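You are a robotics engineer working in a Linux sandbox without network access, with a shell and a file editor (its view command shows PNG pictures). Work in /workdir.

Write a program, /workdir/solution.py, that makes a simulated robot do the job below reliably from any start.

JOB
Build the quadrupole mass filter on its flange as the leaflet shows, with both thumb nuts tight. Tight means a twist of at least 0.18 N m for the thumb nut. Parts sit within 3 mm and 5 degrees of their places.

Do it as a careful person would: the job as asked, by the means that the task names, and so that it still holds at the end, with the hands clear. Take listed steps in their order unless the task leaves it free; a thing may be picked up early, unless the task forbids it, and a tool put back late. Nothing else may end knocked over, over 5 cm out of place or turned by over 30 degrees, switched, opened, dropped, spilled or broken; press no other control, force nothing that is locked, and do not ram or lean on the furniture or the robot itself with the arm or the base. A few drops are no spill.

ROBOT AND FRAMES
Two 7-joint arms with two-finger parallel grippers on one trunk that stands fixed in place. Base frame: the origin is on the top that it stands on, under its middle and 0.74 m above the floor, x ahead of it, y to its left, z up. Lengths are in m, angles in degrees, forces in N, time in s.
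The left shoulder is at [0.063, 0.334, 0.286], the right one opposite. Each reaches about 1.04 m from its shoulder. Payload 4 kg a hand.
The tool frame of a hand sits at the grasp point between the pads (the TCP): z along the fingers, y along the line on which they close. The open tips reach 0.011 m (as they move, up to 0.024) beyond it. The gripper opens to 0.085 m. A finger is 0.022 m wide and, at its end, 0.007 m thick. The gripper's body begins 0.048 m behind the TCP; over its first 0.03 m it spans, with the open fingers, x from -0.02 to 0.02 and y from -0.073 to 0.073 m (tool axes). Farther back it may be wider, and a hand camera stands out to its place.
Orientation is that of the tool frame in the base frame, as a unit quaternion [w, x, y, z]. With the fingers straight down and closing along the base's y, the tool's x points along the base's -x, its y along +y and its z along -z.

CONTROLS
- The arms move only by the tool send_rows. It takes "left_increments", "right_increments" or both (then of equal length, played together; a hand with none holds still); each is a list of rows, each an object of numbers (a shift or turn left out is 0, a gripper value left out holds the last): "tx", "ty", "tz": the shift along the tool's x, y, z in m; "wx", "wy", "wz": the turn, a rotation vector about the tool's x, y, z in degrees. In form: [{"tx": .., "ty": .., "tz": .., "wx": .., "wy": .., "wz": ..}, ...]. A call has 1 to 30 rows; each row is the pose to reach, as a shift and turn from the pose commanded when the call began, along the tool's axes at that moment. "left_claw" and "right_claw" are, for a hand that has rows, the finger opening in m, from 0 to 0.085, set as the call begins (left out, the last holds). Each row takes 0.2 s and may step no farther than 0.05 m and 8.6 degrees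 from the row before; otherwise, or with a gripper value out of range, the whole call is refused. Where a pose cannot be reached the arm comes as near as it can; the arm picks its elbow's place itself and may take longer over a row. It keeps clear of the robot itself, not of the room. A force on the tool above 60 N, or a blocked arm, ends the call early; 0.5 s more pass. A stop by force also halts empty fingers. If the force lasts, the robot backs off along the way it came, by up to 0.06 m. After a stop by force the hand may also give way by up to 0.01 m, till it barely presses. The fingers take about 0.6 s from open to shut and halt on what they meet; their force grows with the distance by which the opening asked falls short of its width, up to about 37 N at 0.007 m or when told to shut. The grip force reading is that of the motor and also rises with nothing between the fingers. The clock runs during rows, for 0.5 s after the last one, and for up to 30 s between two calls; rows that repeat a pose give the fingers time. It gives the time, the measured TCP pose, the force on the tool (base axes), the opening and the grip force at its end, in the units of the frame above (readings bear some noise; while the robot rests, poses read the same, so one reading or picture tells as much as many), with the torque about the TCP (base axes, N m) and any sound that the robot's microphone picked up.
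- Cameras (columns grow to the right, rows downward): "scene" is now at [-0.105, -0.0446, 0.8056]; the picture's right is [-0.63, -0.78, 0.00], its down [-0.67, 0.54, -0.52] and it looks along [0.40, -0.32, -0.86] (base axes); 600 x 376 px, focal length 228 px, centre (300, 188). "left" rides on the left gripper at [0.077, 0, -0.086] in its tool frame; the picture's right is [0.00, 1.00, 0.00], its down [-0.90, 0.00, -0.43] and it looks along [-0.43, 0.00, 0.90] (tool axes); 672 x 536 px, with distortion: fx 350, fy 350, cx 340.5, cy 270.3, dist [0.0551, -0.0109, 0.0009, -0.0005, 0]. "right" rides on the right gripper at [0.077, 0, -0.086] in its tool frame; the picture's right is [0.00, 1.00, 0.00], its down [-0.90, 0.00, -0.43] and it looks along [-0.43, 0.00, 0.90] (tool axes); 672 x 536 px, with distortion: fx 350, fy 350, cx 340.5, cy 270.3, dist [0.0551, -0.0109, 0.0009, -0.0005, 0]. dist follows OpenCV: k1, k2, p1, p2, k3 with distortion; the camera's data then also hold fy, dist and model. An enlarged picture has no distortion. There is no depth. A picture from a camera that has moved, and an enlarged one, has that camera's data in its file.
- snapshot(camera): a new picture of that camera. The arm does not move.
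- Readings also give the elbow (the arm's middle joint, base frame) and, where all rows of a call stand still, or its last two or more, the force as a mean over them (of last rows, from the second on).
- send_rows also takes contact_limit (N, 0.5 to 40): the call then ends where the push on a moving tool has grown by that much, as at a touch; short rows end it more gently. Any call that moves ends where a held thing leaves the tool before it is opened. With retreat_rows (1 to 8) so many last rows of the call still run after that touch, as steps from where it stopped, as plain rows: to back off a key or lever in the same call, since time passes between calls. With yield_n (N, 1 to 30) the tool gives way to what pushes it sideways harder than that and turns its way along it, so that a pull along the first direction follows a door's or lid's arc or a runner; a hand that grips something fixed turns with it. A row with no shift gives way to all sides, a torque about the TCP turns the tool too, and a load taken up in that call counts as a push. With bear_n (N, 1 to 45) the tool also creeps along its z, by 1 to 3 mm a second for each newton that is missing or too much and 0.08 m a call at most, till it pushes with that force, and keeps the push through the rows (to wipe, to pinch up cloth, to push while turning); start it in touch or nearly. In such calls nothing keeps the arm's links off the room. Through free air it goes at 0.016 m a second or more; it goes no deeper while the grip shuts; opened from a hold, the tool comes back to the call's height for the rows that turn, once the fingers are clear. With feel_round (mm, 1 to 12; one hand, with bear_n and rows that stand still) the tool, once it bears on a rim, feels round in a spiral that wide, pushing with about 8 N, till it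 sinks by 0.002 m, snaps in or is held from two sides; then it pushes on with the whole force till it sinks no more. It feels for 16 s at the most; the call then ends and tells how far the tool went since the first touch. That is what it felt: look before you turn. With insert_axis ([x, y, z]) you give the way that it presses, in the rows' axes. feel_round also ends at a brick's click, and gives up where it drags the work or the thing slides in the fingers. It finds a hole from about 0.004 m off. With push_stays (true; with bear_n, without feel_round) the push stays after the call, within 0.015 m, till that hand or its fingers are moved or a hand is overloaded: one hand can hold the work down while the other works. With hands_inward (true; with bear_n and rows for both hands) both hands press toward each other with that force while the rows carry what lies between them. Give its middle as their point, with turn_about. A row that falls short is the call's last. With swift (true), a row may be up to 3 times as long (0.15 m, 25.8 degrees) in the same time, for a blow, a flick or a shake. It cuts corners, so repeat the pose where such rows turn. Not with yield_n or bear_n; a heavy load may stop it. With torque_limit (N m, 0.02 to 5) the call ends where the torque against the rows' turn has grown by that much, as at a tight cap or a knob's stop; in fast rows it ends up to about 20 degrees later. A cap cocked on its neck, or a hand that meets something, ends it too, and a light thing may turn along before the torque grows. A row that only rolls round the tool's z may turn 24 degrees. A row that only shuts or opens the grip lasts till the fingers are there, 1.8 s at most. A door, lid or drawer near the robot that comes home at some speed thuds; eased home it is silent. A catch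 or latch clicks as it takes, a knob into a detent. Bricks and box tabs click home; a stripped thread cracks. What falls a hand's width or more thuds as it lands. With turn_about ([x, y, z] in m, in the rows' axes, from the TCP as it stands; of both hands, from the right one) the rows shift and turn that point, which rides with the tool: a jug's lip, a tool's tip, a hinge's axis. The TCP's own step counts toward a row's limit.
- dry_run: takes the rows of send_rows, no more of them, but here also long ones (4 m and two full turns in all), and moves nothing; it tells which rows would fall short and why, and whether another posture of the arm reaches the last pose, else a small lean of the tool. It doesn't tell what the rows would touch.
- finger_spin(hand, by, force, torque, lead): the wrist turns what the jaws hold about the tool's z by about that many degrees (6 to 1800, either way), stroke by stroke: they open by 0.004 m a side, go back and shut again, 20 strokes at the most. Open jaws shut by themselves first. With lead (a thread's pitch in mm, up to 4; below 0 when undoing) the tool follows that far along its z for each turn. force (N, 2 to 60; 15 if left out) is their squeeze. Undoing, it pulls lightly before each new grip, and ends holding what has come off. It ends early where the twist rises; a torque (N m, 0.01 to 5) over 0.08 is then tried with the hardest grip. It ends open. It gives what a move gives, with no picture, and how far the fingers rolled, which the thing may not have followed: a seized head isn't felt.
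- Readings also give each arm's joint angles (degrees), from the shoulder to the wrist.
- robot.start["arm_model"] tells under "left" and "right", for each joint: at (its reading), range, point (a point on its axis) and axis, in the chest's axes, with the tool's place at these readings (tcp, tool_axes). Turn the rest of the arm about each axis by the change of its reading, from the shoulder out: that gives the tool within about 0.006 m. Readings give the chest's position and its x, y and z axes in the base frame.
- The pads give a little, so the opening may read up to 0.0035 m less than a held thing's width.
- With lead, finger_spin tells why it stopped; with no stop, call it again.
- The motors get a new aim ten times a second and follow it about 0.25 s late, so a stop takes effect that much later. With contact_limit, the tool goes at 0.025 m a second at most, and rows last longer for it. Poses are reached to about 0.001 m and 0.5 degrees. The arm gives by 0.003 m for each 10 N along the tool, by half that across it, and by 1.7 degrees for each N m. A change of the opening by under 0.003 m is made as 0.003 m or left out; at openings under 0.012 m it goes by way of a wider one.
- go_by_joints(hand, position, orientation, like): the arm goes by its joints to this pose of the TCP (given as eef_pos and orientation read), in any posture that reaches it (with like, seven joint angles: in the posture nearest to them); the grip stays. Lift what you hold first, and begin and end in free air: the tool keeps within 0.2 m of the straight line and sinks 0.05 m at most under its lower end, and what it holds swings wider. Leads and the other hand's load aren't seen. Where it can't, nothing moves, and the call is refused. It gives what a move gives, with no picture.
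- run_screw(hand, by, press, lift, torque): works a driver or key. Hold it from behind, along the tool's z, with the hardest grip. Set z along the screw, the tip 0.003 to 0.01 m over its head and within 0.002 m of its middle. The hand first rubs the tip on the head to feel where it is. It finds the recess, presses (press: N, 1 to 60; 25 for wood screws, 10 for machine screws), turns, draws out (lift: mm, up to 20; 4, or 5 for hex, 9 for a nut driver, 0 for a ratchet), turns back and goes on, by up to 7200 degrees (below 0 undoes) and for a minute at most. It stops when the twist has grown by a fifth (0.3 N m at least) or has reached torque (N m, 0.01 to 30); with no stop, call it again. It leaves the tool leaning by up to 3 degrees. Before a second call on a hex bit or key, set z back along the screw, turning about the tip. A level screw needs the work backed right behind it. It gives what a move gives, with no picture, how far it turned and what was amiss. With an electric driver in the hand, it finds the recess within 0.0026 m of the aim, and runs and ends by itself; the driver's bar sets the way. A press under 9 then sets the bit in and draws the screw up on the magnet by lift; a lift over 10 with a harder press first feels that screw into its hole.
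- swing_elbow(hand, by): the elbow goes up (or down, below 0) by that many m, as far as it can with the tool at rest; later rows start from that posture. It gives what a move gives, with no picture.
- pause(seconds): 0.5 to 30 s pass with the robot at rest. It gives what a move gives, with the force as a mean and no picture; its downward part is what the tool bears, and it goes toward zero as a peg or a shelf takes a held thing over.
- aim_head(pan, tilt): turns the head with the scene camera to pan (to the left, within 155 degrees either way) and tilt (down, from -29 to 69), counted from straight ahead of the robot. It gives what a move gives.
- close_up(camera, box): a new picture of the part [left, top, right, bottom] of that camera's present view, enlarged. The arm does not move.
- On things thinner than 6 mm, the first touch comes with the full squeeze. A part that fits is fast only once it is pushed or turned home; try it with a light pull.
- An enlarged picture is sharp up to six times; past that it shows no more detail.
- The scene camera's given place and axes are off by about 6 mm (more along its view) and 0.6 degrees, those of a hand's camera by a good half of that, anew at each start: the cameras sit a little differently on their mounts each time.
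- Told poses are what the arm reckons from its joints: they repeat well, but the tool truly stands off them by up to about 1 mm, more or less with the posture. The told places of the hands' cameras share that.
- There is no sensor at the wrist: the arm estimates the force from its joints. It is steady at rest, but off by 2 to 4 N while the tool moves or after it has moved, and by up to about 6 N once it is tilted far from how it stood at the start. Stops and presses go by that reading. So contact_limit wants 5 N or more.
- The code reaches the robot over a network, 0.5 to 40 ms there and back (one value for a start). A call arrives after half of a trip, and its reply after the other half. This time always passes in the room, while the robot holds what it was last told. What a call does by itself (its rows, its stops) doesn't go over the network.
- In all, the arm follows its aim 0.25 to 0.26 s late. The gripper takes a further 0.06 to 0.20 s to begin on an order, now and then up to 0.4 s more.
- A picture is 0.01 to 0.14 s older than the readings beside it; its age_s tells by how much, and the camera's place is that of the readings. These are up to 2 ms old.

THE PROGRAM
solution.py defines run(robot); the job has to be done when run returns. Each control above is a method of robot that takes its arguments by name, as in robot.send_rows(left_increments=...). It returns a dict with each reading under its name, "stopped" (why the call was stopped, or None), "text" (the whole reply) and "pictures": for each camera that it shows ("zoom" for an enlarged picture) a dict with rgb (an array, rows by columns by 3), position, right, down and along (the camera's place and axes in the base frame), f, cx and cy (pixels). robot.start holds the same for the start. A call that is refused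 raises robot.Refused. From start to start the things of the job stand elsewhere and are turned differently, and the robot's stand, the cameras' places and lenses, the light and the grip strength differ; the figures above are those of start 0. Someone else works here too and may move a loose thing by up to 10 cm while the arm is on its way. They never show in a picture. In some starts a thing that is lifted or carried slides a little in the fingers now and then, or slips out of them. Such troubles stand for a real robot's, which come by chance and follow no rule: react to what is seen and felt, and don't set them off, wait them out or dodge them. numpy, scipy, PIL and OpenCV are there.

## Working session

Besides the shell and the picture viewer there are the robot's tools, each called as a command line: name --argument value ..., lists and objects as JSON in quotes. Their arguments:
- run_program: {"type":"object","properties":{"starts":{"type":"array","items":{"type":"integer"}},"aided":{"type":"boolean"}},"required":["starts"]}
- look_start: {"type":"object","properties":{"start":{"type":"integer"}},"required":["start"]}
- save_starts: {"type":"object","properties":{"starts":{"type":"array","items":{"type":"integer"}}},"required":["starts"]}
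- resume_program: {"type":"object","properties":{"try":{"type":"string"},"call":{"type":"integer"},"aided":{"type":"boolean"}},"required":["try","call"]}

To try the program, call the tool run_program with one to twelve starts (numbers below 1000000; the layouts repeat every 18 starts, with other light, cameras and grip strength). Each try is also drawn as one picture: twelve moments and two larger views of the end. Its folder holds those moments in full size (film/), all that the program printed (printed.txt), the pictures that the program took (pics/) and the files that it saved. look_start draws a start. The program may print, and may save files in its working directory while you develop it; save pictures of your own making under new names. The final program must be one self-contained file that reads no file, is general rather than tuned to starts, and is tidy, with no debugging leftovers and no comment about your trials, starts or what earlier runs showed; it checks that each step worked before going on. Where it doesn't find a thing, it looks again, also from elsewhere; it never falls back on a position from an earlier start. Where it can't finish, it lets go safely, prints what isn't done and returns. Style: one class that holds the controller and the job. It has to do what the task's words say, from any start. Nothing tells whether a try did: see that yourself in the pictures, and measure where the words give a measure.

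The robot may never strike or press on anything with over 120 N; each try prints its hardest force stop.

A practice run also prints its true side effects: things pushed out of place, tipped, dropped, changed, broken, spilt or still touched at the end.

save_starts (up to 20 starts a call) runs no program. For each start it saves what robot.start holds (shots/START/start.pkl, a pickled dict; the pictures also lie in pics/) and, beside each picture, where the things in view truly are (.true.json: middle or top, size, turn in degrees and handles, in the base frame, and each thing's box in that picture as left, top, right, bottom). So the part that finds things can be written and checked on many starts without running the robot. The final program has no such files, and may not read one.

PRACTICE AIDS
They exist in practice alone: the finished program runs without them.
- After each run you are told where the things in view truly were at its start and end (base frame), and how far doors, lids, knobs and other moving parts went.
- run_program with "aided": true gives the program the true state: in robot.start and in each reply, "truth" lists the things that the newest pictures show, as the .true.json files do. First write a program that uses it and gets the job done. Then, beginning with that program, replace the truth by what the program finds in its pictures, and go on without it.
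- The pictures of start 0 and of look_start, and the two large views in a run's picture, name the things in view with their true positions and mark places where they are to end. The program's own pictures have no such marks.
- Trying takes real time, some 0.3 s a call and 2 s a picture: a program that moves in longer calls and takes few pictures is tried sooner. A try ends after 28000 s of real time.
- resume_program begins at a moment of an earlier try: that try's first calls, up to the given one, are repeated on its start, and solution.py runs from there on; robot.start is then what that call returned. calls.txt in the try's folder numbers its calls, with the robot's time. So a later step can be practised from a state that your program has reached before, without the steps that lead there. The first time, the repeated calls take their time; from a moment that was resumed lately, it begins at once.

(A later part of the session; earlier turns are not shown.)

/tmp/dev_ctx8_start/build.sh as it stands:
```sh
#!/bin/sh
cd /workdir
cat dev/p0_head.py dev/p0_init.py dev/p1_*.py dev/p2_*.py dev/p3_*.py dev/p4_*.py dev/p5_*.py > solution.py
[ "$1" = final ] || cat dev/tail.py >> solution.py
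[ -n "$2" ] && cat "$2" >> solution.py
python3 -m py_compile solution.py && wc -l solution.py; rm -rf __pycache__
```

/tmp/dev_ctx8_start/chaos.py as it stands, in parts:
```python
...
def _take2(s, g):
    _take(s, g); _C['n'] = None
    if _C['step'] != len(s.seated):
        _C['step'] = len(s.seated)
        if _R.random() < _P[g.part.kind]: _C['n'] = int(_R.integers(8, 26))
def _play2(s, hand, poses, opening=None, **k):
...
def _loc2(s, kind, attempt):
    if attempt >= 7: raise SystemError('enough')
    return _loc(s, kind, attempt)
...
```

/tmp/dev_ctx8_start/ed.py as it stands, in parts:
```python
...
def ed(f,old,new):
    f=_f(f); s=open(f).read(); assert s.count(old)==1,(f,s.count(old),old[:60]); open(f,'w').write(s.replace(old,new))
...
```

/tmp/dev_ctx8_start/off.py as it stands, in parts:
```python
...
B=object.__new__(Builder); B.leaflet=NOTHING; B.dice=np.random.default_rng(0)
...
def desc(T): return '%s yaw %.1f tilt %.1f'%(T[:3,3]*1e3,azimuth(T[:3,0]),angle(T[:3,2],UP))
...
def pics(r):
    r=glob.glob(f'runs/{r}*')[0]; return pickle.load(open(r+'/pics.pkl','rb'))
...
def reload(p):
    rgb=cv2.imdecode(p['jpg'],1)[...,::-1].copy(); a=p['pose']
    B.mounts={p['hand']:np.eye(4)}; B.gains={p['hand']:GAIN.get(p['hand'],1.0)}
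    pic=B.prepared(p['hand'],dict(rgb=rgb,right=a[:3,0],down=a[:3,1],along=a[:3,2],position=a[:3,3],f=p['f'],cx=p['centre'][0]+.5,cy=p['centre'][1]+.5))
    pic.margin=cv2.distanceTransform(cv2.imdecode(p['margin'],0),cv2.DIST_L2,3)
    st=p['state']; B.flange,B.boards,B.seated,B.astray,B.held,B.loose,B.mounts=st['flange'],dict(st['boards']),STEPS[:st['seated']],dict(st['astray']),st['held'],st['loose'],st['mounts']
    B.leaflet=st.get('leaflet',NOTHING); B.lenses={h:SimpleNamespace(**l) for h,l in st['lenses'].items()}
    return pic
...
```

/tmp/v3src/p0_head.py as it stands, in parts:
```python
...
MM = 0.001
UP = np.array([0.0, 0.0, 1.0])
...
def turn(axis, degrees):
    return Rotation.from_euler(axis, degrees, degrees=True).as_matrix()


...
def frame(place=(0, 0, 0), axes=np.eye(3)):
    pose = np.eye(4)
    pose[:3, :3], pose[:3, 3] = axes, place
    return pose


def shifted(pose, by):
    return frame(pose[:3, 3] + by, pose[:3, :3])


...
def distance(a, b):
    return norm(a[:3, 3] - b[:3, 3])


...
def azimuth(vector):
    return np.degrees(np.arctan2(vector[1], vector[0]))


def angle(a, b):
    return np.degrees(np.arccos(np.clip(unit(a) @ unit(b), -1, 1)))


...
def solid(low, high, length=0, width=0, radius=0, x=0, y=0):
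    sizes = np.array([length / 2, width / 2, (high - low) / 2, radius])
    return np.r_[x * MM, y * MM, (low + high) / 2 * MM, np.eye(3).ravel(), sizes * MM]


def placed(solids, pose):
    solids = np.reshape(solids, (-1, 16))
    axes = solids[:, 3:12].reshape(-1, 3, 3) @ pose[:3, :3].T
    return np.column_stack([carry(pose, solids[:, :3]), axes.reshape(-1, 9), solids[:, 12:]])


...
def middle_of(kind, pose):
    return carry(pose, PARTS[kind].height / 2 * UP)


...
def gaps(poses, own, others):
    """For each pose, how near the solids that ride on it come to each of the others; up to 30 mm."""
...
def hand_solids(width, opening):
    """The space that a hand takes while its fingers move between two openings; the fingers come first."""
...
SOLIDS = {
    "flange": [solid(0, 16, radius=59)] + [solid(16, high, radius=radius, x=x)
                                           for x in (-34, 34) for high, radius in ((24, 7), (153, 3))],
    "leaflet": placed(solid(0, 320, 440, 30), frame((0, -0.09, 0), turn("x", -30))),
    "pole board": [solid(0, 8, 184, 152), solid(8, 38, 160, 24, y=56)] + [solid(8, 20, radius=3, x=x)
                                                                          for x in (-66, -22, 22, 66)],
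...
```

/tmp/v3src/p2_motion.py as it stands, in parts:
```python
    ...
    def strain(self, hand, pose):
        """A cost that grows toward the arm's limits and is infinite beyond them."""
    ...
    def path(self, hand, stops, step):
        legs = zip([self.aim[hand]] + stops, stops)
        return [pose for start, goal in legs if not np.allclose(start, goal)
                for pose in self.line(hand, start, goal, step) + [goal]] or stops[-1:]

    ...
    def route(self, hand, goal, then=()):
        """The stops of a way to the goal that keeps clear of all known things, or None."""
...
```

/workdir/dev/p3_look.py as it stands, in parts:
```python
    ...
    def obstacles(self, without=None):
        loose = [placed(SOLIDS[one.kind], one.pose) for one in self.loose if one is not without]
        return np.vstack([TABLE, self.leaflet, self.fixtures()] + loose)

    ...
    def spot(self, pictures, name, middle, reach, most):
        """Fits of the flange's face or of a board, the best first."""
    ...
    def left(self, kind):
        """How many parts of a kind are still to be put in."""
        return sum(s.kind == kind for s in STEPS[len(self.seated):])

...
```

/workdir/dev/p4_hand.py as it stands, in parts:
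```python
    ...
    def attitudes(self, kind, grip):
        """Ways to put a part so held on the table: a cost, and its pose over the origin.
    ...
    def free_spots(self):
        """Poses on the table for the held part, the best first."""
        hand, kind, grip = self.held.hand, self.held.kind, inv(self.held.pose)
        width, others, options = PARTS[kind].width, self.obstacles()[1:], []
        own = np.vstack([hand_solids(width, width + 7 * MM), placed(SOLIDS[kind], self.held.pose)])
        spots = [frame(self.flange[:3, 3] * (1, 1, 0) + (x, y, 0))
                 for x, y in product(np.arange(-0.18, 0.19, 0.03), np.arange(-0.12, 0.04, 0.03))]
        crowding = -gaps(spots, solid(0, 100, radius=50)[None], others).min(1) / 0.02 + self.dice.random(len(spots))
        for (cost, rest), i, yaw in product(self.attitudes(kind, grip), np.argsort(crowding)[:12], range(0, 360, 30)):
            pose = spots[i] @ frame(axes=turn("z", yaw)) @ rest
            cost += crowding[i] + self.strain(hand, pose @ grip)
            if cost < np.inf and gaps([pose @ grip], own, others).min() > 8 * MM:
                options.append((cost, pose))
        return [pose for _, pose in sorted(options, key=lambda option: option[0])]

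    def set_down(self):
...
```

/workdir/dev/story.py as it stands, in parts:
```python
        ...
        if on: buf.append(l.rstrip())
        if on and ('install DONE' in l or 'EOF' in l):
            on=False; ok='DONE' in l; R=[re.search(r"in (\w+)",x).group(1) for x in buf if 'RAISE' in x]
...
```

```bash
cd /workdir; for s in 7 1; do echo "== $s"; awk '/PLANTED/{buf=""} {buf=buf"\n"$0} /FAIL/{print buf}' runs/065_start$s/dev.txt | grep -v -E " survey | NO (left|right)|approach NO WAY \(0.0" | cut -c1-150 | head -30; done; echo == 0; grep -E "push|MISS|PLANT|RESULT" runs/065_start0/dev.txt | cut -c1-170
```

```text
== 7

 104.8 #66 PLANTED rod
 113.8 #72 examine pic14 [ 641.9 -175.2   30.6] -> [ 639.3 -175.9   13.7] az-170 t89.6 s0.77 ERR [ 0.3  0.1 -0.3] tt90 (1.3s)
 113.8 #72 approach NO WAY (11.2s)
 113.8 #72 RAISE in push RuntimeError('there is no way to take the rod')
 156.2 #79 examine pic16 [ 639.7 -175.9   13.5] -> [ 639.6 -175.9   13.5] az-170 t89.6 s0.76 ERR [ 0.6  0.1 -0.5] tt90 (1.2s)
 156.2 #79 approach NO WAY (10.3s)
 156.2 #79 RAISE in push RuntimeError('there is no way to take the rod')
 198.1 #86 examine pic18 [ 639.7 -176.5   14. ] -> [ 639.5 -176.5   15.7] az-170 t89.9 s0.74 ERR [ 0.5 -0.5  1.7] tt90 (1.1s)
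 210.0 #92 examine pic20 [ 639.7 -176.1   15.9] -> [ 639.5 -176.    13.8] az-170 t90.0 s0.76 ERR [ 0.5  0.  -0.2] tt90 (1.1s)
 210.0 #92 approach NO WAY (10.4s)
 210.0 #92 RAISE in push RuntimeError('there is no way to take the rod')
 255.4 #99 examine pic22 [ 635.1 -177.6   30.8] -> [ 639.8 -176.3   14. ] az-170 t89.7 s0.79 ERR [ 0.8 -0.3 -0. ] tt90 (1.0s)
 269.8 #105 examine pic24 [ 638.5 -178.    32.1] -> [ 639.8 -176.3   13.9] az-170 t89.5 s0.69 ERR [ 0.8 -0.3 -0.1] tt90 (1.0s)
 269.8 #105 approach NO WAY (10.1s)
 269.8 #105 RAISE in push RuntimeError('there is no way to take the rod')
 315.4 #112 examine pic26 [ 639.5 -176.    15.8] -> [ 639.4 -176.    13.8] az-170 t90.3 s0.77 ERR [ 0.4  0.  -0.2] tt90 (1.1s)
 328.9 #118 examine pic28 [ 638.7 -176.6   14.7] -> [ 638.9 -176.5   13.9] az-170 t89.9 s0.74 ERR [-0.1 -0.5 -0.1] tt90 (1.0s)
 343.9 #124 examine pic30 [ 639.8 -176.3   14.6] -> [ 639.6 -176.3   13.8] az-170 t90.4 s0.77 ERR [ 0.6 -0.3 -0.2] tt90 (1.0s)
 343.9 #124 approach NO WAY (10.0s)
 343.9 #124 RAISE in push RuntimeError('there is no way to take the rod')
 382.8 #131 examine pic32 [ 638.9 -175.6   23.1] -> [ 639.  -175.5   13.8] az-169 t89.5 s0.73 ERR [ 0.   0.5 -0.2] tt90 (1.0s)
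 392.6 #137 examine pic34 [ 638.4 -177.8   33. ] -> [ 639.2 -175.9   14.2] az-170 t89.8 s0.75 ERR [0.2 0.1 0.2] tt90 (1.2s)
 402.3 #143 examine pic36 [ 639.1 -175.4   22.1] -> [ 639.  -175.7   13.4] az-169 t89.7 s0.77 ERR [ 0.   0.3 -0.6] tt90 (1.1s)
 402.3 #143 approach NO WAY (9.6s)
 402.3 #143 RAISE in push RuntimeError('there is no way to take the rod')
 444.4 #150 examine pic38 [ 639.7 -176.1   14.4] -> [ 639.5 -176.2   13.4] az-170 t89.6 s0.77 ERR [ 0.5 -0.2 -0.6] tt90 (1.1s)
 456.5 #156 examine pic40 [ 638.4 -177.8   33. ] -> [ 639.7 -175.8   14.1] az-170 t89.7 s0.71 ERR [0.7 0.2 0.1] tt90 (1.1s)
 468.1 #162 examine pic42 [ 643.1 -174.9   31.9] -> [ 639.8 -175.9   16.3] az-170 t90.0 s0.78 ERR [0.8 0.1 2.3] tt90 (0.5s)
 484.8 #171 examine pic45 [ 636.3 -176.3   32.5] -> [ 640.  -175.4   14.2] az-170 t89.9 s0.67 ERR [1.  0.6 0.2] tt90 (1.2s)
== 1

 428.2 #149 PLANTED sleeve
 441.9 #155 examine pic33 [ 701.7 -156.2   15.8] -> [ 701.7 -156.2   15.8] az179 t90.1 s0.82 ERR [ 1.7 -0.2  0.8] tt90 (1.2s)
 444.2 #158 examine pic34 [ 783.6 -162.5   15.9] -> [ 783.6 -162.5   15.8] az-179 t90.1 s0.71 ERR [1.6 0.5 0.8] tt90 (1.5s)
 444.2 #158 approach NO WAY (11.6s)
 485.2 #164 push [ 701.7 -156.2   15.8] -> [ 726.3 -151.6   15.8] (49.1s)
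 503.9 #171 examine pic36 [ 724.5 -157.3   15.4] -> [ 724.5 -157.3   15.5] az-5 t90.2 s0.96 ERR [ 1.5 -0.3  0.5] tt90 (1.2s)
 506.3 #174 examine pic37 [ 789.8 -162.5   15.5] -> [ 789.7 -162.5   15.4] az180 t90.0 s0.74 ERR [1.7 0.5 0.4] tt90 (1.3s)
 506.3 #174 approach NO WAY (11.3s)
 547.1 #180 push [ 724.5 -157.3   15.5] -> [ 749.1 -152.6   15.5] (44.8s)
 560.1 #186 examine pic39 [ 725.6 -155.1   18.3] -> [ 725.8 -155.1   15.6] az-179 t90.2 s0.79 ERR [ 1.8 -0.1  0.6] tt90 (1.2s)
 562.5 #189 examine pic40 [ 790.3 -162.4   16.6] -> [ 790.5 -162.5   15.5] az179 t90.1 s0.68 ERR [ 1.5 -0.5  0.5] tt90 (1.3s)
 577.6 #195 examine pic42 [ 725.5 -155.2   17.3] -> [ 725.6 -155.    15.9] az-179 t90.1 s0.78 ERR [ 1.6 -0.   0.9] tt90 (1.1s)
 579.9 #198 examine pic43 [ 790.4 -162.3   15.9] -> [ 790.2 -162.4   15.9] az179 t89.8 s0.69 ERR [ 1.2 -0.4  0.9] tt90 (1.2s)
 579.9 #198 approach NO WAY (10.6s)
 620.9 #204 push [ 725.6 -155.    15.9] -> [ 750.2 -150.4   15.9] (41.6s)
 663.3 #225 examine pic46 [ 812.7 -162.4   17.5] -> [ 812.8 -162.4   17.5] az-5 t89.7 s0.60 ERR [0.8 0.6 2.5] tt90 (1.3s)
 667.5 #228 examine pic47 [ 746.7 -160.8   17.9] -> [ 746.9 -160.7   17.5] az-12 t90.1 s0.79 ERR [0.9 0.3 2.5] tt90 (1.2s)
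 670.0 #231 examine pic48 [ 801.1 -220.8   32.5] ->  (1.3s)
 698.5 #240 examine pic51 [ 814.8 -161.7   13.5] -> [ 813.6 -162.1   16.3] az-5 t89.8 s0.59 ERR [1.6 0.9 1.3] tt90 (1.4s)
 703.2 #243 examine pic52 [ 748.1 -160.    13.5] -> [ 748.1 -160.1   13.6] az-12 t90.4 s0.77 ERR [ 2.1  0.9 -1.4] tt90 (1.2s)
 703.2 #243 approach NO WAY (9.7s)
 743.0 #249 push [ 748.1 -160.1   13.6] -> [ 772.8 -164.1   13.6] (37.8s)
 758.5 #255 examine pic54 [ 840.5 -163.4   13. ] -> [ 840.4 -163.4   13.2] az174 t78.6 s0.61 ERR [ 1.4 -0.4  0.2] tt78 (1.2s)
 762.7 #258 examine pic55 [ 774.3 -163.    15.7] -> [ 774.4 -163.1   15.6] az-7 t90.0 s0.77 ERR [ 1.4 -0.1  0.6] tt90 (1.3s)
 780.7 #264 examine pic57 [ 841.  -163.1   12.9] -> [ 840.8 -163.2   13.3] az-6 t101.5 s0.61 ERR [ 1.8 -0.2  0.3] tt78 (1.1s)
 783.4 #267 examine pic58 [ 774.5 -162.9   16.1] -> [ 774.4 -162.9   16.1] az-7 t90.3 s0.51 ERR [1.4 0.1 1.1] tt90 (1.1s)
 812.6 #276 examine pic61 [ 841.1 -163.3   12.9] -> [ 840.8 -163.2   13.3] az-6 t101.5 s0.61 ERR [ 1.8 -0.2  0.3] tt78 (1.1s)
 816.7 #279 examine pic62 [ 774.7 -162.9   16. ] -> [ 774.7 -162.9   16. ] az-7 t90.1 s0.76 ERR [1.7 0.1 1. ] tt90 (1.3s)
 816.7 #279 approach NO WAY (10.7s)
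== 0
 107.3 #70 play MISS right stopped in row 9 (right hand): the force on the to off [0.1 0.3 2.2] F [1.6, 0.9, 2.0] J [10.6, 41.0, 11.9, 107.5, -14.6, 33.2, 10.7] (0.0s)
 131.7 #89 play MISS right stopped in row 9 (right hand): the force on the to off [-0.2 -0.3  2.1] F [1.0, 0.4, 2.6] J [20.4, 41.7, 25.9, 110.3, -31.9, 33.1, 26.6] (0.0s)
 156.7 #111 play MISS right stopped in row 10 (right hand): the force on the t off [-0.3 -0.2  2.2] F [0.9, 1.3, 2.3] J [30.6, 41.2, 39.8, 121.8, -50.9, 33.4, 46.5] (0.0s
 186.2 #129 PLANTED rod
 228.4 #147 play MISS right stopped in row 8 (right hand): the force on the to off [0.4 0.1 8.9] F [0.8, -0.1, -2.7] J [60.0, 29.6, 18.3, 139.6, -38.0, 15.0, 53.2] (0.0s)
 271.6 #173 RESULT ('rod', 2)
 282.7 #177 play MISS right stopped in row 19 (right hand): the force on the t off [ 0.3  1.1 26.9] F [1.1, 0.4, 2.8] J [-4.8, 72.4, 16.0, 42.8, -69.0, 99.0, 147.5] (0.0s
 285.9 #179 PLANTED rod
 336.1 #189 play MISS right stopped in row 11 (right hand): the force on the t off [ 0.5 -1.1  6.9] F [0.1, 0.3, 1.1] J [28.0, 57.1, 34.5, 73.0, -33.2, 59.9, 58.5] (0.0s)
 337.8 #190 play MISS right stopped in row 5 (right hand): the force on the to off [-13.3 -13.4   0.8] F [0.5, 0.8, 0.1] J [28.2, 58.3, 34.4, 69.6, -32.8, 61.9, 56.3] (0.
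 339.8 #192 push [ 650.1 -188.5   14. ] -> [ 666.9 -170.    14. ] (14.0s)
 394.2 #204 push [ 655.1 -183.9   14.6] -> [ 668.  -162.5   14.6] (29.1s)
 513.3 #248 RESULT ('rod', 4)
 522.1 #253 play MISS right stopped in row 10 (right hand): the force on the t off [0.1 0.6 1.8] F [2.9, 0.6, 3.1] J [-51.9, 66.0, -17.4, 111.5, -71.4, 57.8, 171.8] (0.0s
 555.5 #271 PLANTED sleeve
 599.5 #283 push [ 685.  -145.2   14.8] -> [ 735.  -147.6   14.8] (8.6s)
 645.8 #301 play MISS right stopped in row 10 (right hand): the force on the t off [0.5 0.3 2.2] F [-0.3, 0.3, 3.1] J [26.7, 45.6, 26.6, 100.5, -28.8, 41.1, 15.0] (0.0s)
 732.0 #331 RESULT ('sleeve', 3)
 746.9 #338 PLANTED sleeve
 788.8 #355 play MISS right stopped in row 10 (right hand): the force on the t off [-0.   0.5  2.6] F [-0.3, 0.0, 2.6] J [10.3, 30.1, 7.5, 141.1, -21.4, 9.7, 17.5] (0.0s)
 825.5 #373 RESULT ('sleeve', 2)
 834.2 #378 play MISS right stopped in row 10 (right hand): the force on the t off [-0.2  0.2  2.3] F [1.5, 1.4, 3.2] J [-70.8, 59.8, -29.2, 123.0, -18.5, 48.9, 152.9] (0
```

```bash
cd /workdir; sed -n '/709.8 #308/,/714.9/p' runs/065_start10/dev.txt | cut -c1-140 | head; cat > /tmp/s1.py <<'E'
exec(open('/workdir/dev/off.py').read())
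P=pics('065_start10'); p=P[60]; pic=reload(p); B.parked={'left'}; B.aim={'right':p['tool']}; B.now={'right_gripper_width':.012}; B.in_reach=lambda *a:True
print(desc(p['tool']),angle(p['tool'][:3,2],-UP)); grip=inv(B.held.pose)
print([(round(c,1),desc(r)) for c,r in B.attitudes('rod',grip)])
sp=B.free_spots(); print(len(sp))
for pose in sp[:4]: print(desc(pose),B.route('right',shifted(pose@grip,.03*UP)) is not None)
E
python3 /tmp/s1.py
```

```text
 709.8 #308 check_grip pic60 sup 0.66 0.71 0.71 in flange [216.7  16.7  49.6] y-95.0 t90.7 ERR [ 0.2 -0.2 -1.3] tt90 (0.3s)
 712.9 #309 play MISS right stopped in row 11 (right hand): the force on the t off [ 0.3  0.4 35. ] F [-2.0, 0.7, 0.8] J [20.7, 56.3, 28.5, 
 712.9 #309 let_go at 13.8 F [-2.0, 0.7, 0.8]
 714.9 #311 set_down {'sleeve': array([ 199.8, -280.4,   31.1]), 'spacer': array([ 470. , -310.3,    7.3]), 'rod': array([ 646.7, -179.9,   
[ 651.6 -187.4   70.9] yaw -7.8 tilt 165.1 14.864849919706353
[(np.float64(3.6), '[50.  0.  6.] yaw 0.0 tilt 90.0')]
0
```

```bash
cd /workdir; cat >> /tmp/s1.py <<'E'
hand,kind='right','rod'; others=B.obstacles()[1:]; own=np.vstack([hand_solids(.012,.019),placed(SOLIDS[kind],B.held.pose)])
print([(o.kind,(middle_of(o.kind,o.pose)*1e3).round().tolist()) for o in B.loose])
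spots=[frame(B.flange[:3,3]*(1,1,0)+(x,y,0)) for x,y in product(np.arange(-0.18,0.19,0.03),np.arange(-0.12,0.04,0.03))]
cr=-gaps(spots,solid(0,100,radius=50)[None],others).min(1)/.02
rest=list(B.attitudes(kind,grip))[0][1]
for i in np.argsort(cr)[:6]:
    ps=[spots[i]@frame(axes=turn('z',y))@rest@grip for y in range(0,360,60)]
    print(spots[i][:2,3],'%.1f'%cr[i],np.array([B.strain(hand,p) for p in ps]),gaps(ps,own,others).min(1)*1e3,'%.0f'%angle(ps[0][:3,2],-UP))
E
python3 /tmp/s1.py | tail -8
```

```text
0
[('sleeve', [419.0, -177.0, 35.0]), ('sleeve', [560.0, -410.0, 25.0]), ('sleeve', [409.0, -173.0, 35.0]), ('sleeve', [736.0, -181.0, 15.0]), ('spacer', [470.0, -310.0, 8.0]), ('sleeve', [550.0, -144.0, 28.0]), ('spacer', [679.0, -198.0, 15.0]), ('nut', [574.0, -232.0, 15.0]), ('nut', [714.0, -238.0, 15.0]), ('sleeve', [711.0, -196.0, 40.0]), ('spacer', [674.0, -215.0, 15.0]), ('rod', [672.0, -137.0, 58.0]), ('rod', [716.0, -140.0, 58.0]), ('rod', [584.0, -130.0, 58.0])]
[ 0.2  -0.31] -1.5 [inf inf inf inf inf inf] [30. 30. 30. 30. 30. 30.] 0
[ 0.2  -0.28] -1.5 [inf inf inf inf inf inf] [30. 30. 30. 30. 30. 30.] 0
[ 0.2  -0.25] -1.5 [inf inf inf inf inf inf] [30. 30. 30. 30. 30. 30.] 0
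[ 0.2  -0.22] -1.5 [inf inf inf inf inf inf] [30. 30. 30. 30. 30. 30.] 0
[ 0.2  -0.19] -1.5 [inf inf inf inf inf inf] [30. 30. 30. 30. 30. 30.] 0
[ 0.2  -0.16] -1.5 [inf inf inf inf inf inf] [30. 30. 30. 30. 30. 30.] 0
```

```bash
cd /workdir; python3 - <<'E'
import sys; sys.path.insert(0,'/workdir/dev')
from ed import *
ed('p4','''        for (cost, rest), i, yaw in product(self.attitudes(kind, grip), np.argsort(crowding)[:12], range(0, 360, 30)):
            pose = spots[i] @ frame(axes=turn("z", yaw)) @ rest
            cost += crowding[i] + self.strain(hand, pose @ grip)
            if cost < np.inf and gaps([pose @ grip], own, others).min() > 8 * MM:
                options.append((cost, pose))
        return [pose for _, pose in sorted(options, key=lambda option: option[0])]
''','''        for (cost, rest), i, yaw in product(self.attitudes(kind, grip), range(len(spots)), range(0, 360, 30)):
            pose = spots[i] @ frame(axes=turn("z", yaw)) @ rest
            options.append((cost + crowding[i] + self.strain(hand, pose @ grip), pose))
        return [pose for cost, pose in sorted(options, key=lambda option: option[0])[:500]
                if cost < np.inf and gaps([pose @ grip], own, others).min() > 8 * MM]
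''')
ed('p3','''for one in self.loose if one is not without]''','''for one in self.loose if one is not without and self.left(one.kind)]''')
E
grep -n "without and" dev/p3_look.py | awk '{print length($0)}'; cat > /tmp/s2.py <<'E'
exec(open('/workdir/dev/off.py').read())
P=pics('065_start10'); p=P[60]; pic=reload(p); B.parked={'left'}; B.aim={'right':p['tool']}; B.now={'right_gripper_width':.012}; B.in_reach=lambda *a:True
t=time.process_time(); sp=B.free_spots(); print(len(sp),time.process_time()-t); grip=inv(B.held.pose)
for pose in sp[:3]: print(desc(pose),B.route('right',shifted(pose@grip,.03*UP)) is not None)
E
python3 /tmp/s2.py; sed -i "s/^_P = .*/_P = {'entrance lens': .25, 'white collar': .2, 'sleeve': .45, 'pink collar': .25, 'rod': .4, 'spacer': .5, 'exit lens': .25, 'nut': .3}/; s/_R.integers(8, 26)/_R.integers(6, 20)/; s/attempt >= 7/attempt >= 8/" dev/chaos.py; dev/build.sh dev dev/chaos.py
```

```text
123
103 0.19815842000000006
[ 330.01 -310.08    6.  ] yaw 180.0 tilt 90.0 True
[ 336.71 -335.08    6.  ] yaw -150.0 tilt 90.0 True
[ 336.71 -285.08    6.  ] yaw 150.0 tilt 90.0 True
1780 solution.py
```

run_program --starts '[3,5,6,9]' --aided true

```text
start 3: the program ran to its end; ended at 966 s after 695 calls; force stops 0; side effects: none; picture: runs/066_start3/film.png
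truly, at the start (base frame, m): entrance lens middle [0.056, -0.231, 0.018], turned -2.0 degrees; white pole collar middle [0.176, -0.234, 0.024], turned -2.0 degrees; pink pole collar middle [0.168, -0.171, 0.022], turned 176.0 degrees; exit lens middle [0.058, -0.155, 0.02], turned -2.0 degrees; pole rod middle [0.582, -0.142, 0.058], turned 5.0 degrees; pole rod middle [0.626, -0.138, 0.058], turned 5.0 degrees; pole rod middle [0.67, -0.135, 0.058], turned 5.0 degrees; pole rod middle [0.714, -0.131, 0.058], turned 5.0 degrees; long sleeve middle [0.587, -0.198, 0.04], turned 5.0 degrees; long sleeve middle [0.718, -0.187, 0.04], turned 5.0 degrees; short spacer middle [0.666, -0.184, 0.016], turned -77.0 degrees; thumb nut middle [0.646, -0.232, 0.016], turned 32.0 degrees; thumb nut middle [0.698, -0.241, 0.016], turned 5.0 degrees; blue lab t-shirt middle [0.267, 0.042, 0.044], its own corners (two of the hem, then the upper outer ends) [[0.276, -0.052, 0.004], [0.248, 0.052, 0.002], [0.396, -0.039, 0.012], [0.208, -0.027, 0.001]], the middle of its top edge [0.3, 0.152, 0.004], 12% lying open; quadrupole flange middle [0.38, -0.19, 0.077], turned 0.0 degrees; quadrupole leaflet middle [0.74, 0.044, 0.133], turned 6.0 degrees
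truly, at the end (base frame, m): entrance lens middle [0.38, -0.19, 0.026], turned 0.0 degrees; white pole collar middle [0.381, -0.19, 0.035], turned 0.0 degrees; pink pole collar middle [0.38, -0.19, 0.113], turned 180.0 degrees; exit lens middle [0.38, -0.19, 0.138], turned 0.0 degrees; pole rod middle [0.389, -0.182, 0.081], turned -36.0 degrees; pole rod middle [0.373, -0.182, 0.081], turned 164.0 degrees; pole rod middle [0.389, -0.198, 0.081], turned 11.0 degrees; pole rod middle [0.373, -0.198, 0.081], turned -13.0 degrees; long sleeve middle [0.347, -0.19, 0.075], turned -8.0 degrees; short spacer middle [0.414, -0.19, 0.127], turned 102.0 degrees; long sleeve middle [0.415, -0.189, 0.075], turned -171.0 degrees; short spacer middle [0.346, -0.19, 0.127], turned -20.0 degrees; thumb nut middle [0.415, -0.19, 0.15], turned 32.0 degrees; thumb nut middle [0.347, -0.19, 0.15], turned 32.0 degrees; blue lab t-shirt middle [0.267, 0.042, 0.044], its own corners (two of the hem, then the upper outer ends) [[0.276, -0.052, 0.004], [0.248, 0.052, 0.002], [0.396, -0.039, 0.012], [0.208, -0.027, 0.001]], the middle of its top edge [0.3, 0.152, 0.004], 12% lying open
Setback: the white collar slipped out of the fingers.
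Setback: the sleeve slipped out of the fingers.
Setback: the sleeve slipped out of the fingers.
Setback: the rod slipped out of the fingers.
Setback: the rod slipped out of the fingers.
Setback: the rod slipped out of the fingers.
Setback: the rod slipped out of the fingers.
Setback: the spacer slipped out of the fingers.
Setback: the spacer slipped out of the fingers.
The mass filter is built, and both thumb nuts are tight.

start 5: the program ran to its end; ended at 1130 s after 749 calls; force stops 0; side effects: none; picture: runs/066_start5/film.png
truly, at the start (base frame, m): entrance lens middle [0.034, -0.205, 0.018], turned -8.0 degrees; white pole collar middle [0.161, -0.252, 0.022], turned 60.0 degrees; pink pole collar middle [0.175, -0.143, 0.022], turned -7.0 degrees; exit lens middle [0.044, -0.13, 0.02], turned -8.0 degrees; pole rod middle [0.577, -0.141, 0.058], turned 7.0 degrees; pole rod middle [0.621, -0.136, 0.058], turned 7.0 degrees; pole rod middle [0.665, -0.131, 0.058], turned 7.0 degrees; pole rod middle [0.708, -0.125, 0.058], turned 7.0 degrees; long sleeve middle [0.584, -0.197, 0.04], turned 7.0 degrees; short spacer middle [0.628, -0.192, 0.016], turned 7.0 degrees; long sleeve middle [0.715, -0.181, 0.04], turned 7.0 degrees; short spacer middle [0.6, -0.167, 0.016], turned -142.0 degrees; thumb nut middle [0.606, -0.251, 0.016], turned -178.0 degrees; thumb nut middle [0.672, -0.228, 0.016], turned 108.0 degrees; blue lab t-shirt middle [0.267, 0.042, 0.044], its own corners (two of the hem, then the upper outer ends) [[0.276, -0.052, 0.004], [0.248, 0.052, 0.002], [0.396, -0.039, 0.012], [0.208, -0.027, 0.001]], the middle of its top edge [0.3, 0.152, 0.004], 12% lying open; quadrupole flange middle [0.38, -0.19, 0.077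], turned 0.0 degrees
truly, at the end (base frame, m): entrance lens middle [0.381, -0.19, 0.026], turned 1.0 degrees; white pole collar middle [0.38, -0.189, 0.035], turned -179.0 degrees; pink pole collar middle [0.38, -0.189, 0.113], turned 1.0 degrees; exit lens middle [0.38, -0.19, 0.138], turned 0.0 degrees; pole rod middle [0.388, -0.181, 0.081], turned -11.0 degrees; pole rod middle [0.372, -0.182, 0.081], turned 41.0 degrees; pole rod middle [0.388, -0.197, 0.081], turned -13.0 degrees; pole rod middle [0.372, -0.197, 0.081], turned -78.0 degrees; long sleeve middle [0.346, -0.19, 0.075], turned -7.0 degrees; short spacer middle [0.346, -0.19, 0.127], turned 16.0 degrees; long sleeve middle [0.415, -0.189, 0.075], turned -11.0 degrees; short spacer middle [0.414, -0.19, 0.127], turned 167.0 degrees; thumb nut middle [0.346, -0.19, 0.15], turned -147.0 degrees; thumb nut middle [0.414, -0.189, 0.15], turned -83.0 degrees; blue lab t-shirt middle [0.267, 0.042, 0.044], its own corners (two of the hem, then the upper outer ends) [[0.276, -0.052, 0.004], [0.248, 0.052, 0.002], [0.396, -0.039, 0.012], [0.208, -0.027, 0.001]], the middle of its top edge [0.3, 0.152, 0.004], 12% lying open
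Setback: the sleeve slipped out of the fingers.
Setback: the rod slipped out of the fingers.
Setback: the rod slipped out of the fingers.
Setback: the rod slipped out of the fingers.
Setback: the fingers met something on their way to the rod.
Setback: the fingers met something on their way to the rod.
Setback: the fingers met something on their way to the rod.
Setback: the spacer slipped out of the fingers.
Setback: the nut is not where it was seen.
Setback: the nut slipped out of the fingers.
The mass filter is built, and both thumb nuts are tight.

start 6: the program ran to its end; ended at 1220 s after 851 calls; force stops 0; side effects: wq pole3 on the floor; picture: runs/066_start6/film.png
truly, at the start (base frame, m): entrance lens middle [0.157, -0.245, 0.018], turned 4.0 degrees; white pole collar middle [0.277, -0.237, 0.024], turned 4.0 degrees; pink pole collar middle [0.249, -0.147, 0.022], turned -107.0 degrees; exit lens middle [0.152, -0.169, 0.02], turned 4.0 degrees; pole rod middle [0.677, -0.197, 0.058], turned 35.0 degrees; pole rod middle [0.713, -0.172, 0.058], turned 35.0 degrees; pole rod middle [0.749, -0.147, 0.058], turned 35.0 degrees; pole rod middle [0.785, -0.121, 0.058], turned 35.0 degrees; long sleeve middle [0.709, -0.243, 0.04], turned 35.0 degrees; short spacer middle [0.717, -0.203, 0.016], turned 32.0 degrees; long sleeve middle [0.817, -0.167, 0.04], turned 35.0 degrees; short spacer middle [0.754, -0.178, 0.016], turned -81.0 degrees; thumb nut middle [0.76, -0.253, 0.016], turned -143.0 degrees; thumb nut middle [0.793, -0.211, 0.016], turned 119.0 degrees; blue lab t-shirt middle [0.367, 0.042, 0.044], its own corners (two of the hem, then the upper outer ends) [[0.376, -0.052, 0.004], [0.348, 0.052, 0.002], [0.496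, -0.038, 0.012], [0.308, -0.027, 0.001]], the middle of its top edge [0.4, 0.153, 0.004], 12% lying open; quadrupole leaflet middle [0.763, 0.096, 0.133], turned 9.0 degrees
truly, at the end (base frame, m): entrance lens middle [0.48, -0.19, 0.026], turned 0.0 degrees; white pole collar middle [0.48, -0.19, 0.035], turned 0.0 degrees; pink pole collar middle [0.48, -0.19, 0.113], turned -180.0 degrees; exit lens middle [0.152, -0.169, 0.02], turned 4.0 degrees; pole rod middle [0.472, -0.182, 0.081], turned 22.0 degrees; pole rod middle [0.488, -0.198, 0.081], turned 34.0 degrees; pole rod middle [0.489, -0.182, 0.081], turned -124.0 degrees; long sleeve middle [0.446, -0.19, 0.075], turned 65.0 degrees; short spacer middle [0.717, -0.203, 0.016], turned 32.0 degrees; long sleeve middle [0.514, -0.19, 0.075], turned 18.0 degrees; short spacer middle [0.754, -0.178, 0.016], turned -81.0 degrees; thumb nut middle [0.76, -0.253, 0.016], turned -143.0 degrees; thumb nut middle [0.793, -0.211, 0.016], turned 119.0 degrees; quadrupole flange middle [0.48, -0.19, 0.077], turned 0.0 degrees; lens board middle [0.214, -0.203, 0.008], turned 4.0 degrees; blue lab t-shirt middle [0.367, 0.042, 0.044], its own corners (two of the hem, then the upper outer ends) [[0.376, -0.052, 0.004], [0.348, 0.052, 0.002], [0.496, -0.038, 0.012], [0.308, -0.027, 0.001]], the middle of its top edge [0.4, 0.153, 0.004], 12% lying open
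Setback: the rod slipped out of the fingers.
Setback: the rod cannot be made out between the fingers.
Setback: the rod slipped out of the fingers.
Setback: no rod is to be seen.
Setback: no rod is to be seen.
Setback: the rod is not where it was seen.
Setback: the rod is not where it was seen.
Setback: the rod is not where it was seen.
Setback: the rod is not where it was seen.
Setback: no rod is to be seen.
eback (most recent call last):
  File "solution.py", line 1745, in run
    try: b.build()
         ~~~~~~~^^
  File "solution.py", line 1659, in build
    self.install(step)
    ~~~~~~~~~~~~^^^^^^
  File "solution.py", line 1691, in g
    try: r = f(s, *a, **k)
             ~^^^^^^^^^^^^
  File "solution.py", line 1540, in install
    self.fetch(step, self.locate(step.kind, attempt))
                     ~~~~~~~~~~~^^^^^^^^^^^^^^^^^^^^
  File "solution.py", line 1778, in _loc2
    if attempt >= 8: raise SystemError('enough')
                     ^^^^^^^^^^^^^^^^^^^^^^^^^^^
SystemError: enough

start 9: the program ran to its end; ended at 1200 s after 861 calls; force stops 0; side effects: none; picture: runs/066_start9/film.png
truly, at the start (base frame, m): entrance lens middle [0.056, -0.219, 0.018], turned 5.0 degrees; white pole collar middle [0.162, -0.217, 0.024], turned 55.0 degrees; pink pole collar middle [0.169, -0.133, 0.022], turned 5.0 degrees; exit lens middle [0.05, -0.143, 0.02], turned 5.0 degrees; pole rod middle [0.584, -0.129, 0.058], turned 2.0 degrees; pole rod middle [0.628, -0.128, 0.058], turned 2.0 degrees; pole rod middle [0.672, -0.126, 0.058], turned 2.0 degrees; pole rod middle [0.716, -0.124, 0.058], turned 2.0 degrees; long sleeve middle [0.586, -0.185, 0.04], turned 2.0 degrees; short spacer middle [0.698, -0.234, 0.016], turned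 -125.0 degrees; long sleeve middle [0.718, -0.18, 0.04], turned 2.0 degrees; short spacer middle [0.7, -0.153, 0.016], turned 118.0 degrees; thumb nut middle [0.614, -0.236, 0.016], turned 2.0 degrees; thumb nut middle [0.658, -0.24, 0.016], turned 28.0 degrees; quadrupole leaflet middle [0.748, 0.06, 0.133], turned 0.0 degrees; pole board middle [0.652, -0.183, 0.019], turned 2.0 degrees
truly, at the end (base frame, m): entrance lens middle [0.38, -0.19, 0.026], turned 0.0 degrees; white pole collar middle [0.38, -0.19, 0.035], turned 0.0 degrees; pink pole collar middle [0.38, -0.19, 0.113], turned 0.0 degrees; exit lens middle [0.38, -0.19, 0.138], turned -179.0 degrees; pole rod middle [0.372, -0.181, 0.081], turned 14.0 degrees; pole rod middle [0.388, -0.197, 0.081], turned -13.0 degrees; pole rod middle [0.388, -0.182, 0.081], turned -11.0 degrees; pole rod middle [0.372, -0.198, 0.081], turned 4.0 degrees; long sleeve middle [0.346, -0.19, 0.075], turned -8.0 degrees; short spacer middle [0.346, -0.19, 0.127], turned -126.0 degrees; long sleeve middle [0.414, -0.19, 0.075], turned -19.0 degrees; short spacer middle [0.414, -0.19, 0.127], turned 52.0 degrees; thumb nut middle [0.346, -0.19, 0.15], turned 21.0 degrees; thumb nut middle [0.414, -0.19, 0.15], turned 47.0 degrees; blue lab t-shirt middle [0.267, 0.042, 0.044], its own corners (two of the hem, then the upper outer ends) [[0.276, -0.052, 0.004], [0.248, 0.052, 0.002], [0.396, -0.039, 0.012], [0.208, -0.027, 0.001]], the middle of its top edge [0.3, 0.152, 0.004], 12% lying open
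Setback: the sleeve slipped out of the fingers.
Setback: the rod slipped out of the fingers.
Setback: the rod slipped out of the fingers.
Setback: the rod slipped out of the fingers.
Setback: the rod cannot be brought to the flange.
Setback: the rod does not go in.
Setback: the exit lens slipped out of the fingers.
Setback: the nut slipped out of the fingers.
The mass filter is built, and both thumb nuts are tight.
```

```bash
cd /workdir; cp /tmp/final_v3.py solution.py; for d in runs/066_*; do echo "== $d"; grep -E "CHAOS| push |DETOUR|RAISE|install DONE|END" $d/dev.txt | sed -E 's/^ *([0-9]+)\.[0-9] #[0-9]+ /\1 /; s/\[.*//; s/\([0-9.]+s\)//; s/install DONE/OK/; s/RAISE in [a-z_]+ RuntimeError//; s/approach DETOUR.*/detour/; s/.*slipped out.*//' | tr '\n' ';' | cut -c1-1300; echo; done
```

```text
== runs/066_start3
123 OK entrance lens ;139 CHAOS drop white collar ;;189 OK white collar ;231 OK sleeve ;247 CHAOS drop sleeve ;;;363 OK sleeve ;403 OK pink collar ;424 CHAOS drop rod ;;503 OK rod ;;553 OK rod ;565 CHAOS drop rod ;;604 OK rod ;;652 OK rod ;669 CHAOS drop spacer ;;722 OK spacer ;757 push ;784 CHAOS drop spacer ;;845 OK spacer ;897 OK exit lens ;935 OK nut ;962 OK nut ;966 END cpu 197;

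== runs/066_start5
111 OK entrance lens ;159 OK white collar ;203 OK sleeve ;219 CHAOS drop sleeve ;;270 OK sleeve ;311 OK pink collar ;332 CHAOS drop rod ;;371 OK rod ;404 OK rod ;422 CHAOS drop rod ;;490 OK rod ;509 CHAOS drop rod ;;536 ('the fingers met something on their way to the rod');572 ('the fingers met something on their way to the rod');610 push ;664 ('the fingers met something on their way to the rod');741 OK rod ;777 OK spacer ;796 CHAOS drop spacer ;;859 OK spacer ;914 OK exit lens ;953 OK nut ;959 ('the nut is not where it was seen');998 CHAOS drop nut ;;1045 detour;1122 OK nut ;1130 END cpu 245;

== runs/066_start6
111 OK entrance lens ;149 OK white collar ;193 OK sleeve ;231 OK sleeve ;265 OK pink collar ;296 OK rod ;327 OK rod ;344 CHAOS drop rod ;;411 ('the rod cannot be made out between the fingers');466 OK rod ;485 CHAOS drop rod ;;645 ('no rod is to be seen');811 ('no rod is to be seen');847 ('the rod is not where it was seen');916 ('the rod is not where it was seen');966 ('the rod is not where it was seen');1041 ('the rod is not where it was seen');1203 ('no rod is to be seen');1220 RAISE in install SystemError('enough');1220 END cpu 438;

== runs/066_start9
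137 OK entrance lens ;177 OK white collar ;219 OK sleeve ;238 CHAOS drop sleeve ;;312 OK sleeve ;352 OK pink collar ;;408 OK rod ;434 CHAOS drop rod ;;442 OK rod ;477 OK rod ;;522 ('the rod cannot be brought to the flange');526 ('the rod cannot be made out between the fingers');738 ('the rod does not go in');964 OK rod ;996 OK spacer ;1029 OK spacer ;;1111 OK exit lens ;1145 OK nut ;1159 CHAOS drop nut ;;1196 OK nut ;1200 END cpu 272;
```

```bash
cd /workdir; grep -B3 "not where it was" runs/066_start6/dev.txt | cut -c1-200 | head -12; echo; awk '$1>505 && $1<965' runs/066_start9/dev.txt | grep -v -E " NO (left|right)|measure_flange" | sed -E 's/ F \[.*//; s/TRUE.*//' | cut -c1-150 | awk 'NR<=22 || NR%4==0' | head -48
```

```text
 831.8 #612 survey pic168 at [ 512.3 -197.6  230.2] boards ['p', 'l']:  TRUE [ 472 -182   81] t0 [ 488 -198   81] t0 [ 489 -182   81] t180 [ 801 -983 -734] t90 (3.6s)
 837.6 #615 survey pic169 at [ 175.1 -228.1    0.7] boards ['p', 'l']: rod [ 154 -174   58] t3 s0.74 TRUE [ 472 -182   81] t0 [ 488 -198   81] t0 [ 489 -182   81] t180 [ 801 -983 -734] t90 (5.1s)
 837.6 #615 approach NO WAY (0.0s)
 847.8 #618 RAISE in approach RuntimeError('the rod is not where it was seen')
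--
 904.0 #652 survey pic183 at [ 146.8 -156.    14.1] boards ['p', 'l']: rod [ 146 -155   14] t90 s0.58; rod [ 149 -162   57] t3 s0.56 TRUE [ 472 -182   81] t0 [ 488 -198   81] t0 [ 489 -182   81] t180 
 912.9 #655 examine pic184 [ 146.8 -156.    14.1] ->  (0.8s)
 912.9 #655 approach NO WAY (0.0s)
 916.7 #658 RAISE in approach RuntimeError('the rod is not where it was seen')
--
 955.4 #686 survey pic196 at [ 146.5 -155.5   14.1] boards ['p', 'l']: rod [ 146 -155   14] t90 s0.47; rod [ 151 -162   57] t4 s0.66 TRUE [ 472 -182   81] t0 [ 488 -198   81] t0 [ 489 -182   81] t180 
 962.6 #689 examine pic197 [ 146.5 -155.5   14.1] ->  (1.0s)

 509.8 #376 examine pic92 [ 490.2 -168.7    6. ] -> [ 490.2 -168.7    6. ] az179 t90.0 s0.89 ERR [0.2 0.3 0. ] tt90 (1.0s)
 516.3 #379 approach right rod [ 540.4 -170.     6. ] y-0.6 t89.5 lean 72 hold [ 0.  0. 87.] open 24 pic93 sup 0.59 0.59 0.59 ERR [ 0.4 -0.4  0.4] tt9
 520.6 #382 take w 11.7 (0.0s)
 522.8 #383 RAISE in carry_to_flange RuntimeError('the rod cannot be brought to the flange')
 526.3 #386 RAISE in check_grip RuntimeError('the rod cannot be made out between the fingers')
 536.9 #390 let_go at -2.4
 539.0 #392 set_down {'sleeve': array([ 414.3, -189.9,  212.5]), 'rod': array([ 469.9, -310. ,   47.8])} (2.1s)
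 542.6 #396 survey pic96 at [ 469.9 -310.    47.8] boards ['p', 'l']: rod [ 460 -325    6] t90 s0.95 
 550.0 #399 examine pic97 [ 460.1 -325.4    6. ] -> [ 460.  -325.5    6.1] az-120 t89.9 s0.82 ERR [ 0.  -0.5  0.1] tt90 (1.0s)
 554.3 #402 survey pic98 at [ 646.8 -182.5   -0.8] boards ['p', 'l']: rod [ 460 -325    6] t90 s0.82 
 561.4 #405 approach right rod [ 484.8 -282.     6. ] y60.1 t89.7 lean 72 hold [ 0.  0. 87.] open 24 pic99 sup 0.58 0.58 0.58 ERR [-0.1 -0.4  0.3] tt9
 565.5 #408 take w 11.7 (0.0s)
 578.6 #417 check_grip pic102 sup 0.06 0.05 0.29 0.35 0.26 0.39 in flange [ -8.4   1.9 130.8] y-90.1 t5.0 ERR [  0.4 -22.4  -6.1] tt34 (0.9s)
 594.7 #427 check_grip pic105 sup 0.51 0.54 0.51 0.54 0.39 0.31 in flange [ -9.   37.5 145.7] y-89.8 t30.6 ERR [-1.  -5.7  3.9] tt33 (1.0s)
 598.2 #430 check_grip pic106 sup 0.55 0.36 in flange [ -8.   -8.5 129.1] y-90.0 t0.2 ERR [-0.1 -2.1  6.3] tt2 (0.1s)
 602.0 #434 check_grip pic108 sup 0.31 0.29 0.33 0.30 0.25 0.25 in flange [ -8.5  -7.2 115.1] y-90.1 t0.2 ERR [-0.5 -2.2 -3.7] tt3 (0.9s)
 602.0 #434 enter spin -90 release 56.0 (3.2s)
 604.7 #435 play MISS right stopped in row 6 (right hand): the force on the to off [-0.2  0.3 40.8]
 604.7 #435 let_go at 96.7
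 604.7 #436 SOUND ['heard: thud']
 617.4 #449 inspect rod None pic114 sup 0.16 0.10 0.10 0.06 0.07 0.02  (3.3s)
 623.1 #452 survey pic115 at [ 484.9 -282.1    6. ] boards ['p', 'l']: rod [ 377 -374    6] t90 s0.72 
 638.2 #458 examine pic117 [ 377.6 -374.4    6. ] -> [ 377.6 -374.5    6.1] az-90 t90.2 s0.85 ERR [-0.4  0.5  0.1] tt90 (1.0s)
 667.6 #476 check_grip pic122 sup 0.08 0.09 0.26 0.59 0.46 0.50 in flange [-10.   43.3 149.3] y-89.5 t34.1 ERR [-1.  -3.4  3.9] tt146 (1.4s)
 681.4 #486 check_grip pic126 sup 0.28 0.29 0.26 0.28 0.15 0.20 in flange [ -9.2  -9.1 118.8] y-90.0 t0.7 ERR [-0.1  0.7  1. ] tt176 (1.6s)
 698.2 #499 check_grip pic130 sup 0.38 0.55 0.47 in flange [ -7.4  -4.4 117.2] y-89.7 t2.0 ERR [-0.1  3.5 -0.6] tt177 (0.3s)
 716.0 #515 play MISS right stopped in row 4 (right hand): the force on the to off [-0.2  0.1  3.6]
 733.0 #529 play MISS right stopped in row 3 (right hand): the force on the to off [ 0.2 -0.1  2.8]
 744.6 #540 let_go at -1.9
 763.7 #558 survey pic151 at [ 469.7 -310.7   48.2] boards ['p', 'l']: rod [ 511 -268    6] t90 s0.93 
 789.6 #570 examine pic155 [ 511.  -267.9    6. ] -> [ 510.9 -268.     6.3] az-134 t89.6 s0.89 ERR [-0.1  0.   0.3] tt90 (1.0s)
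 812.9 #582 take w 12.0 (0.0s)
 838.2 #601 check_grip pic165 sup 0.36 0.26 0.23 0.20 0.15 0.18 in flange [ -8.6  -5.4 113.4] y-89.4 t1.7 ERR [-1.5 11.   3.6] tt169 (1.0s)
 857.7 #619 survey pic172 at [ 545.7 -232.1    6. ] boards ['p', 'l']:  
 873.5 #631 survey pic176 at [ 700. -150.    0.] boards ['p', 'l']:  
 889.1 #640 approach NO WAY (0.0s)
 936.8 #660 check_grip pic184 sup 0.57 0.47 in flange [ -8.2  -7.8 128.7] y-105.2 t0.3 ERR [-1.  -3.2 -0.9] tt176 (0.2s)
 950.6 #672 check_grip pic187 sup 0.59 0.91 0.92 in flange [ -6.8  -5.8 130.6] y-120.4 t1.8 ERR [ 0.7 -0.4  0.8] tt178 (0.3s)
 964.0 #682 inspect rod [-7.5 -7.9 30.7] y-0.0 t0.0 pic190 sup 0.08 0.23 0.17 0.15 0.11 0.11 ERR [ 0.2 -0.2 -0.1] tt180 (1.3s)
```

```bash
cd /workdir; cat > /tmp/b1.py <<'E'
exec(open('/workdir/dev/off.py').read())
import re
rows=[]
for r in sys.argv[1:]:
    P=pics(r); txt=open(glob.glob(f'runs/{r}*')[0]+'/dev.txt').read()
    sv=[(int(n),np.array(a.split(),float)/1e3) for n,a in re.findall(r'survey pic(\d+) at \[([^\]]*)\]',txt)]
    true=next(p['state']['boards'] for p in P if len(p['state']['boards'])==2); seen=set()
    for n,place in sv:
        key=tuple((place[:2]/.04).round()),P[n]['hand'],round(azimuth(P[n]['pose'][:3,0])/40)
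        if key in seen: continue
        seen.add(key); pic=reload(P[n]); out=[]
        for name in ('pole board','lens board'):
            f=B.spot([pic],name,np.r_[place[:2],.03],.25,3)[:1]
            out+=[f[0].support,f[0].merit,distance(f[0].pose,true[name])*1e3] if f else [0,0,999]
        rows.append(out)
        if (out[0]>.5 and (out[2]>25 or out[1]<out[4]+.1)) or (out[3]>.5 and (out[5]>25 or out[4]<out[1]+.1)): print(r,n,(place[:2]*1e3).round(),np.array(out),flush=True)
R=np.array(rows); print(len(R),'true pole',np.percentile(R[(R[:,2]<25),0],[0,10,50]),'true lens',np.percentile(R[R[:,5]<25,3],[0,10,50]))
E
(timeout 560 python3 /tmp/b1.py 066_start6 066_start3 065_start4 > /tmp/h1.txt 2>&1 & timeout 560 python3 /tmp/b1.py 066_start9 066_start5 > /tmp/h2.txt 2>&1; wait); cat /tmp/h1.txt /tmp/h2.txt | cut -c1-130
```

```text
066_start6 146 [ 220. -150.] [  0.5    0.59 510.68   0.76   0.9    0.77]
066_start6 148 [ 220. -320.] [  0.33   0.39 588.3    0.62   0.74  44.96]
066_start6 154 [ 148. -157.] [  0.51   0.59 589.32   0.84   1.     0.58]
066_start6 195 [ 220. -150.] [  0.55   0.64 512.35   0.74   0.9    0.55]
066_start6 222 [ 149. -162.] [  0.53   0.61 570.4    0.8    0.92   0.49]
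Traceback (most recent call last):
  File "/tmp/b1.py", line 7, in <module>
    true=next(p['state']['boards'] for p in P if len(p['state']['boards'])==2); seen=set()
StopIteration
066_start9 207 [ 114. -186.] [  0.5    0.58 505.11   0.76   0.91   0.58]
57 true pole [0.22 0.38 0.74] true lens [0.62 0.63 0.71]
```

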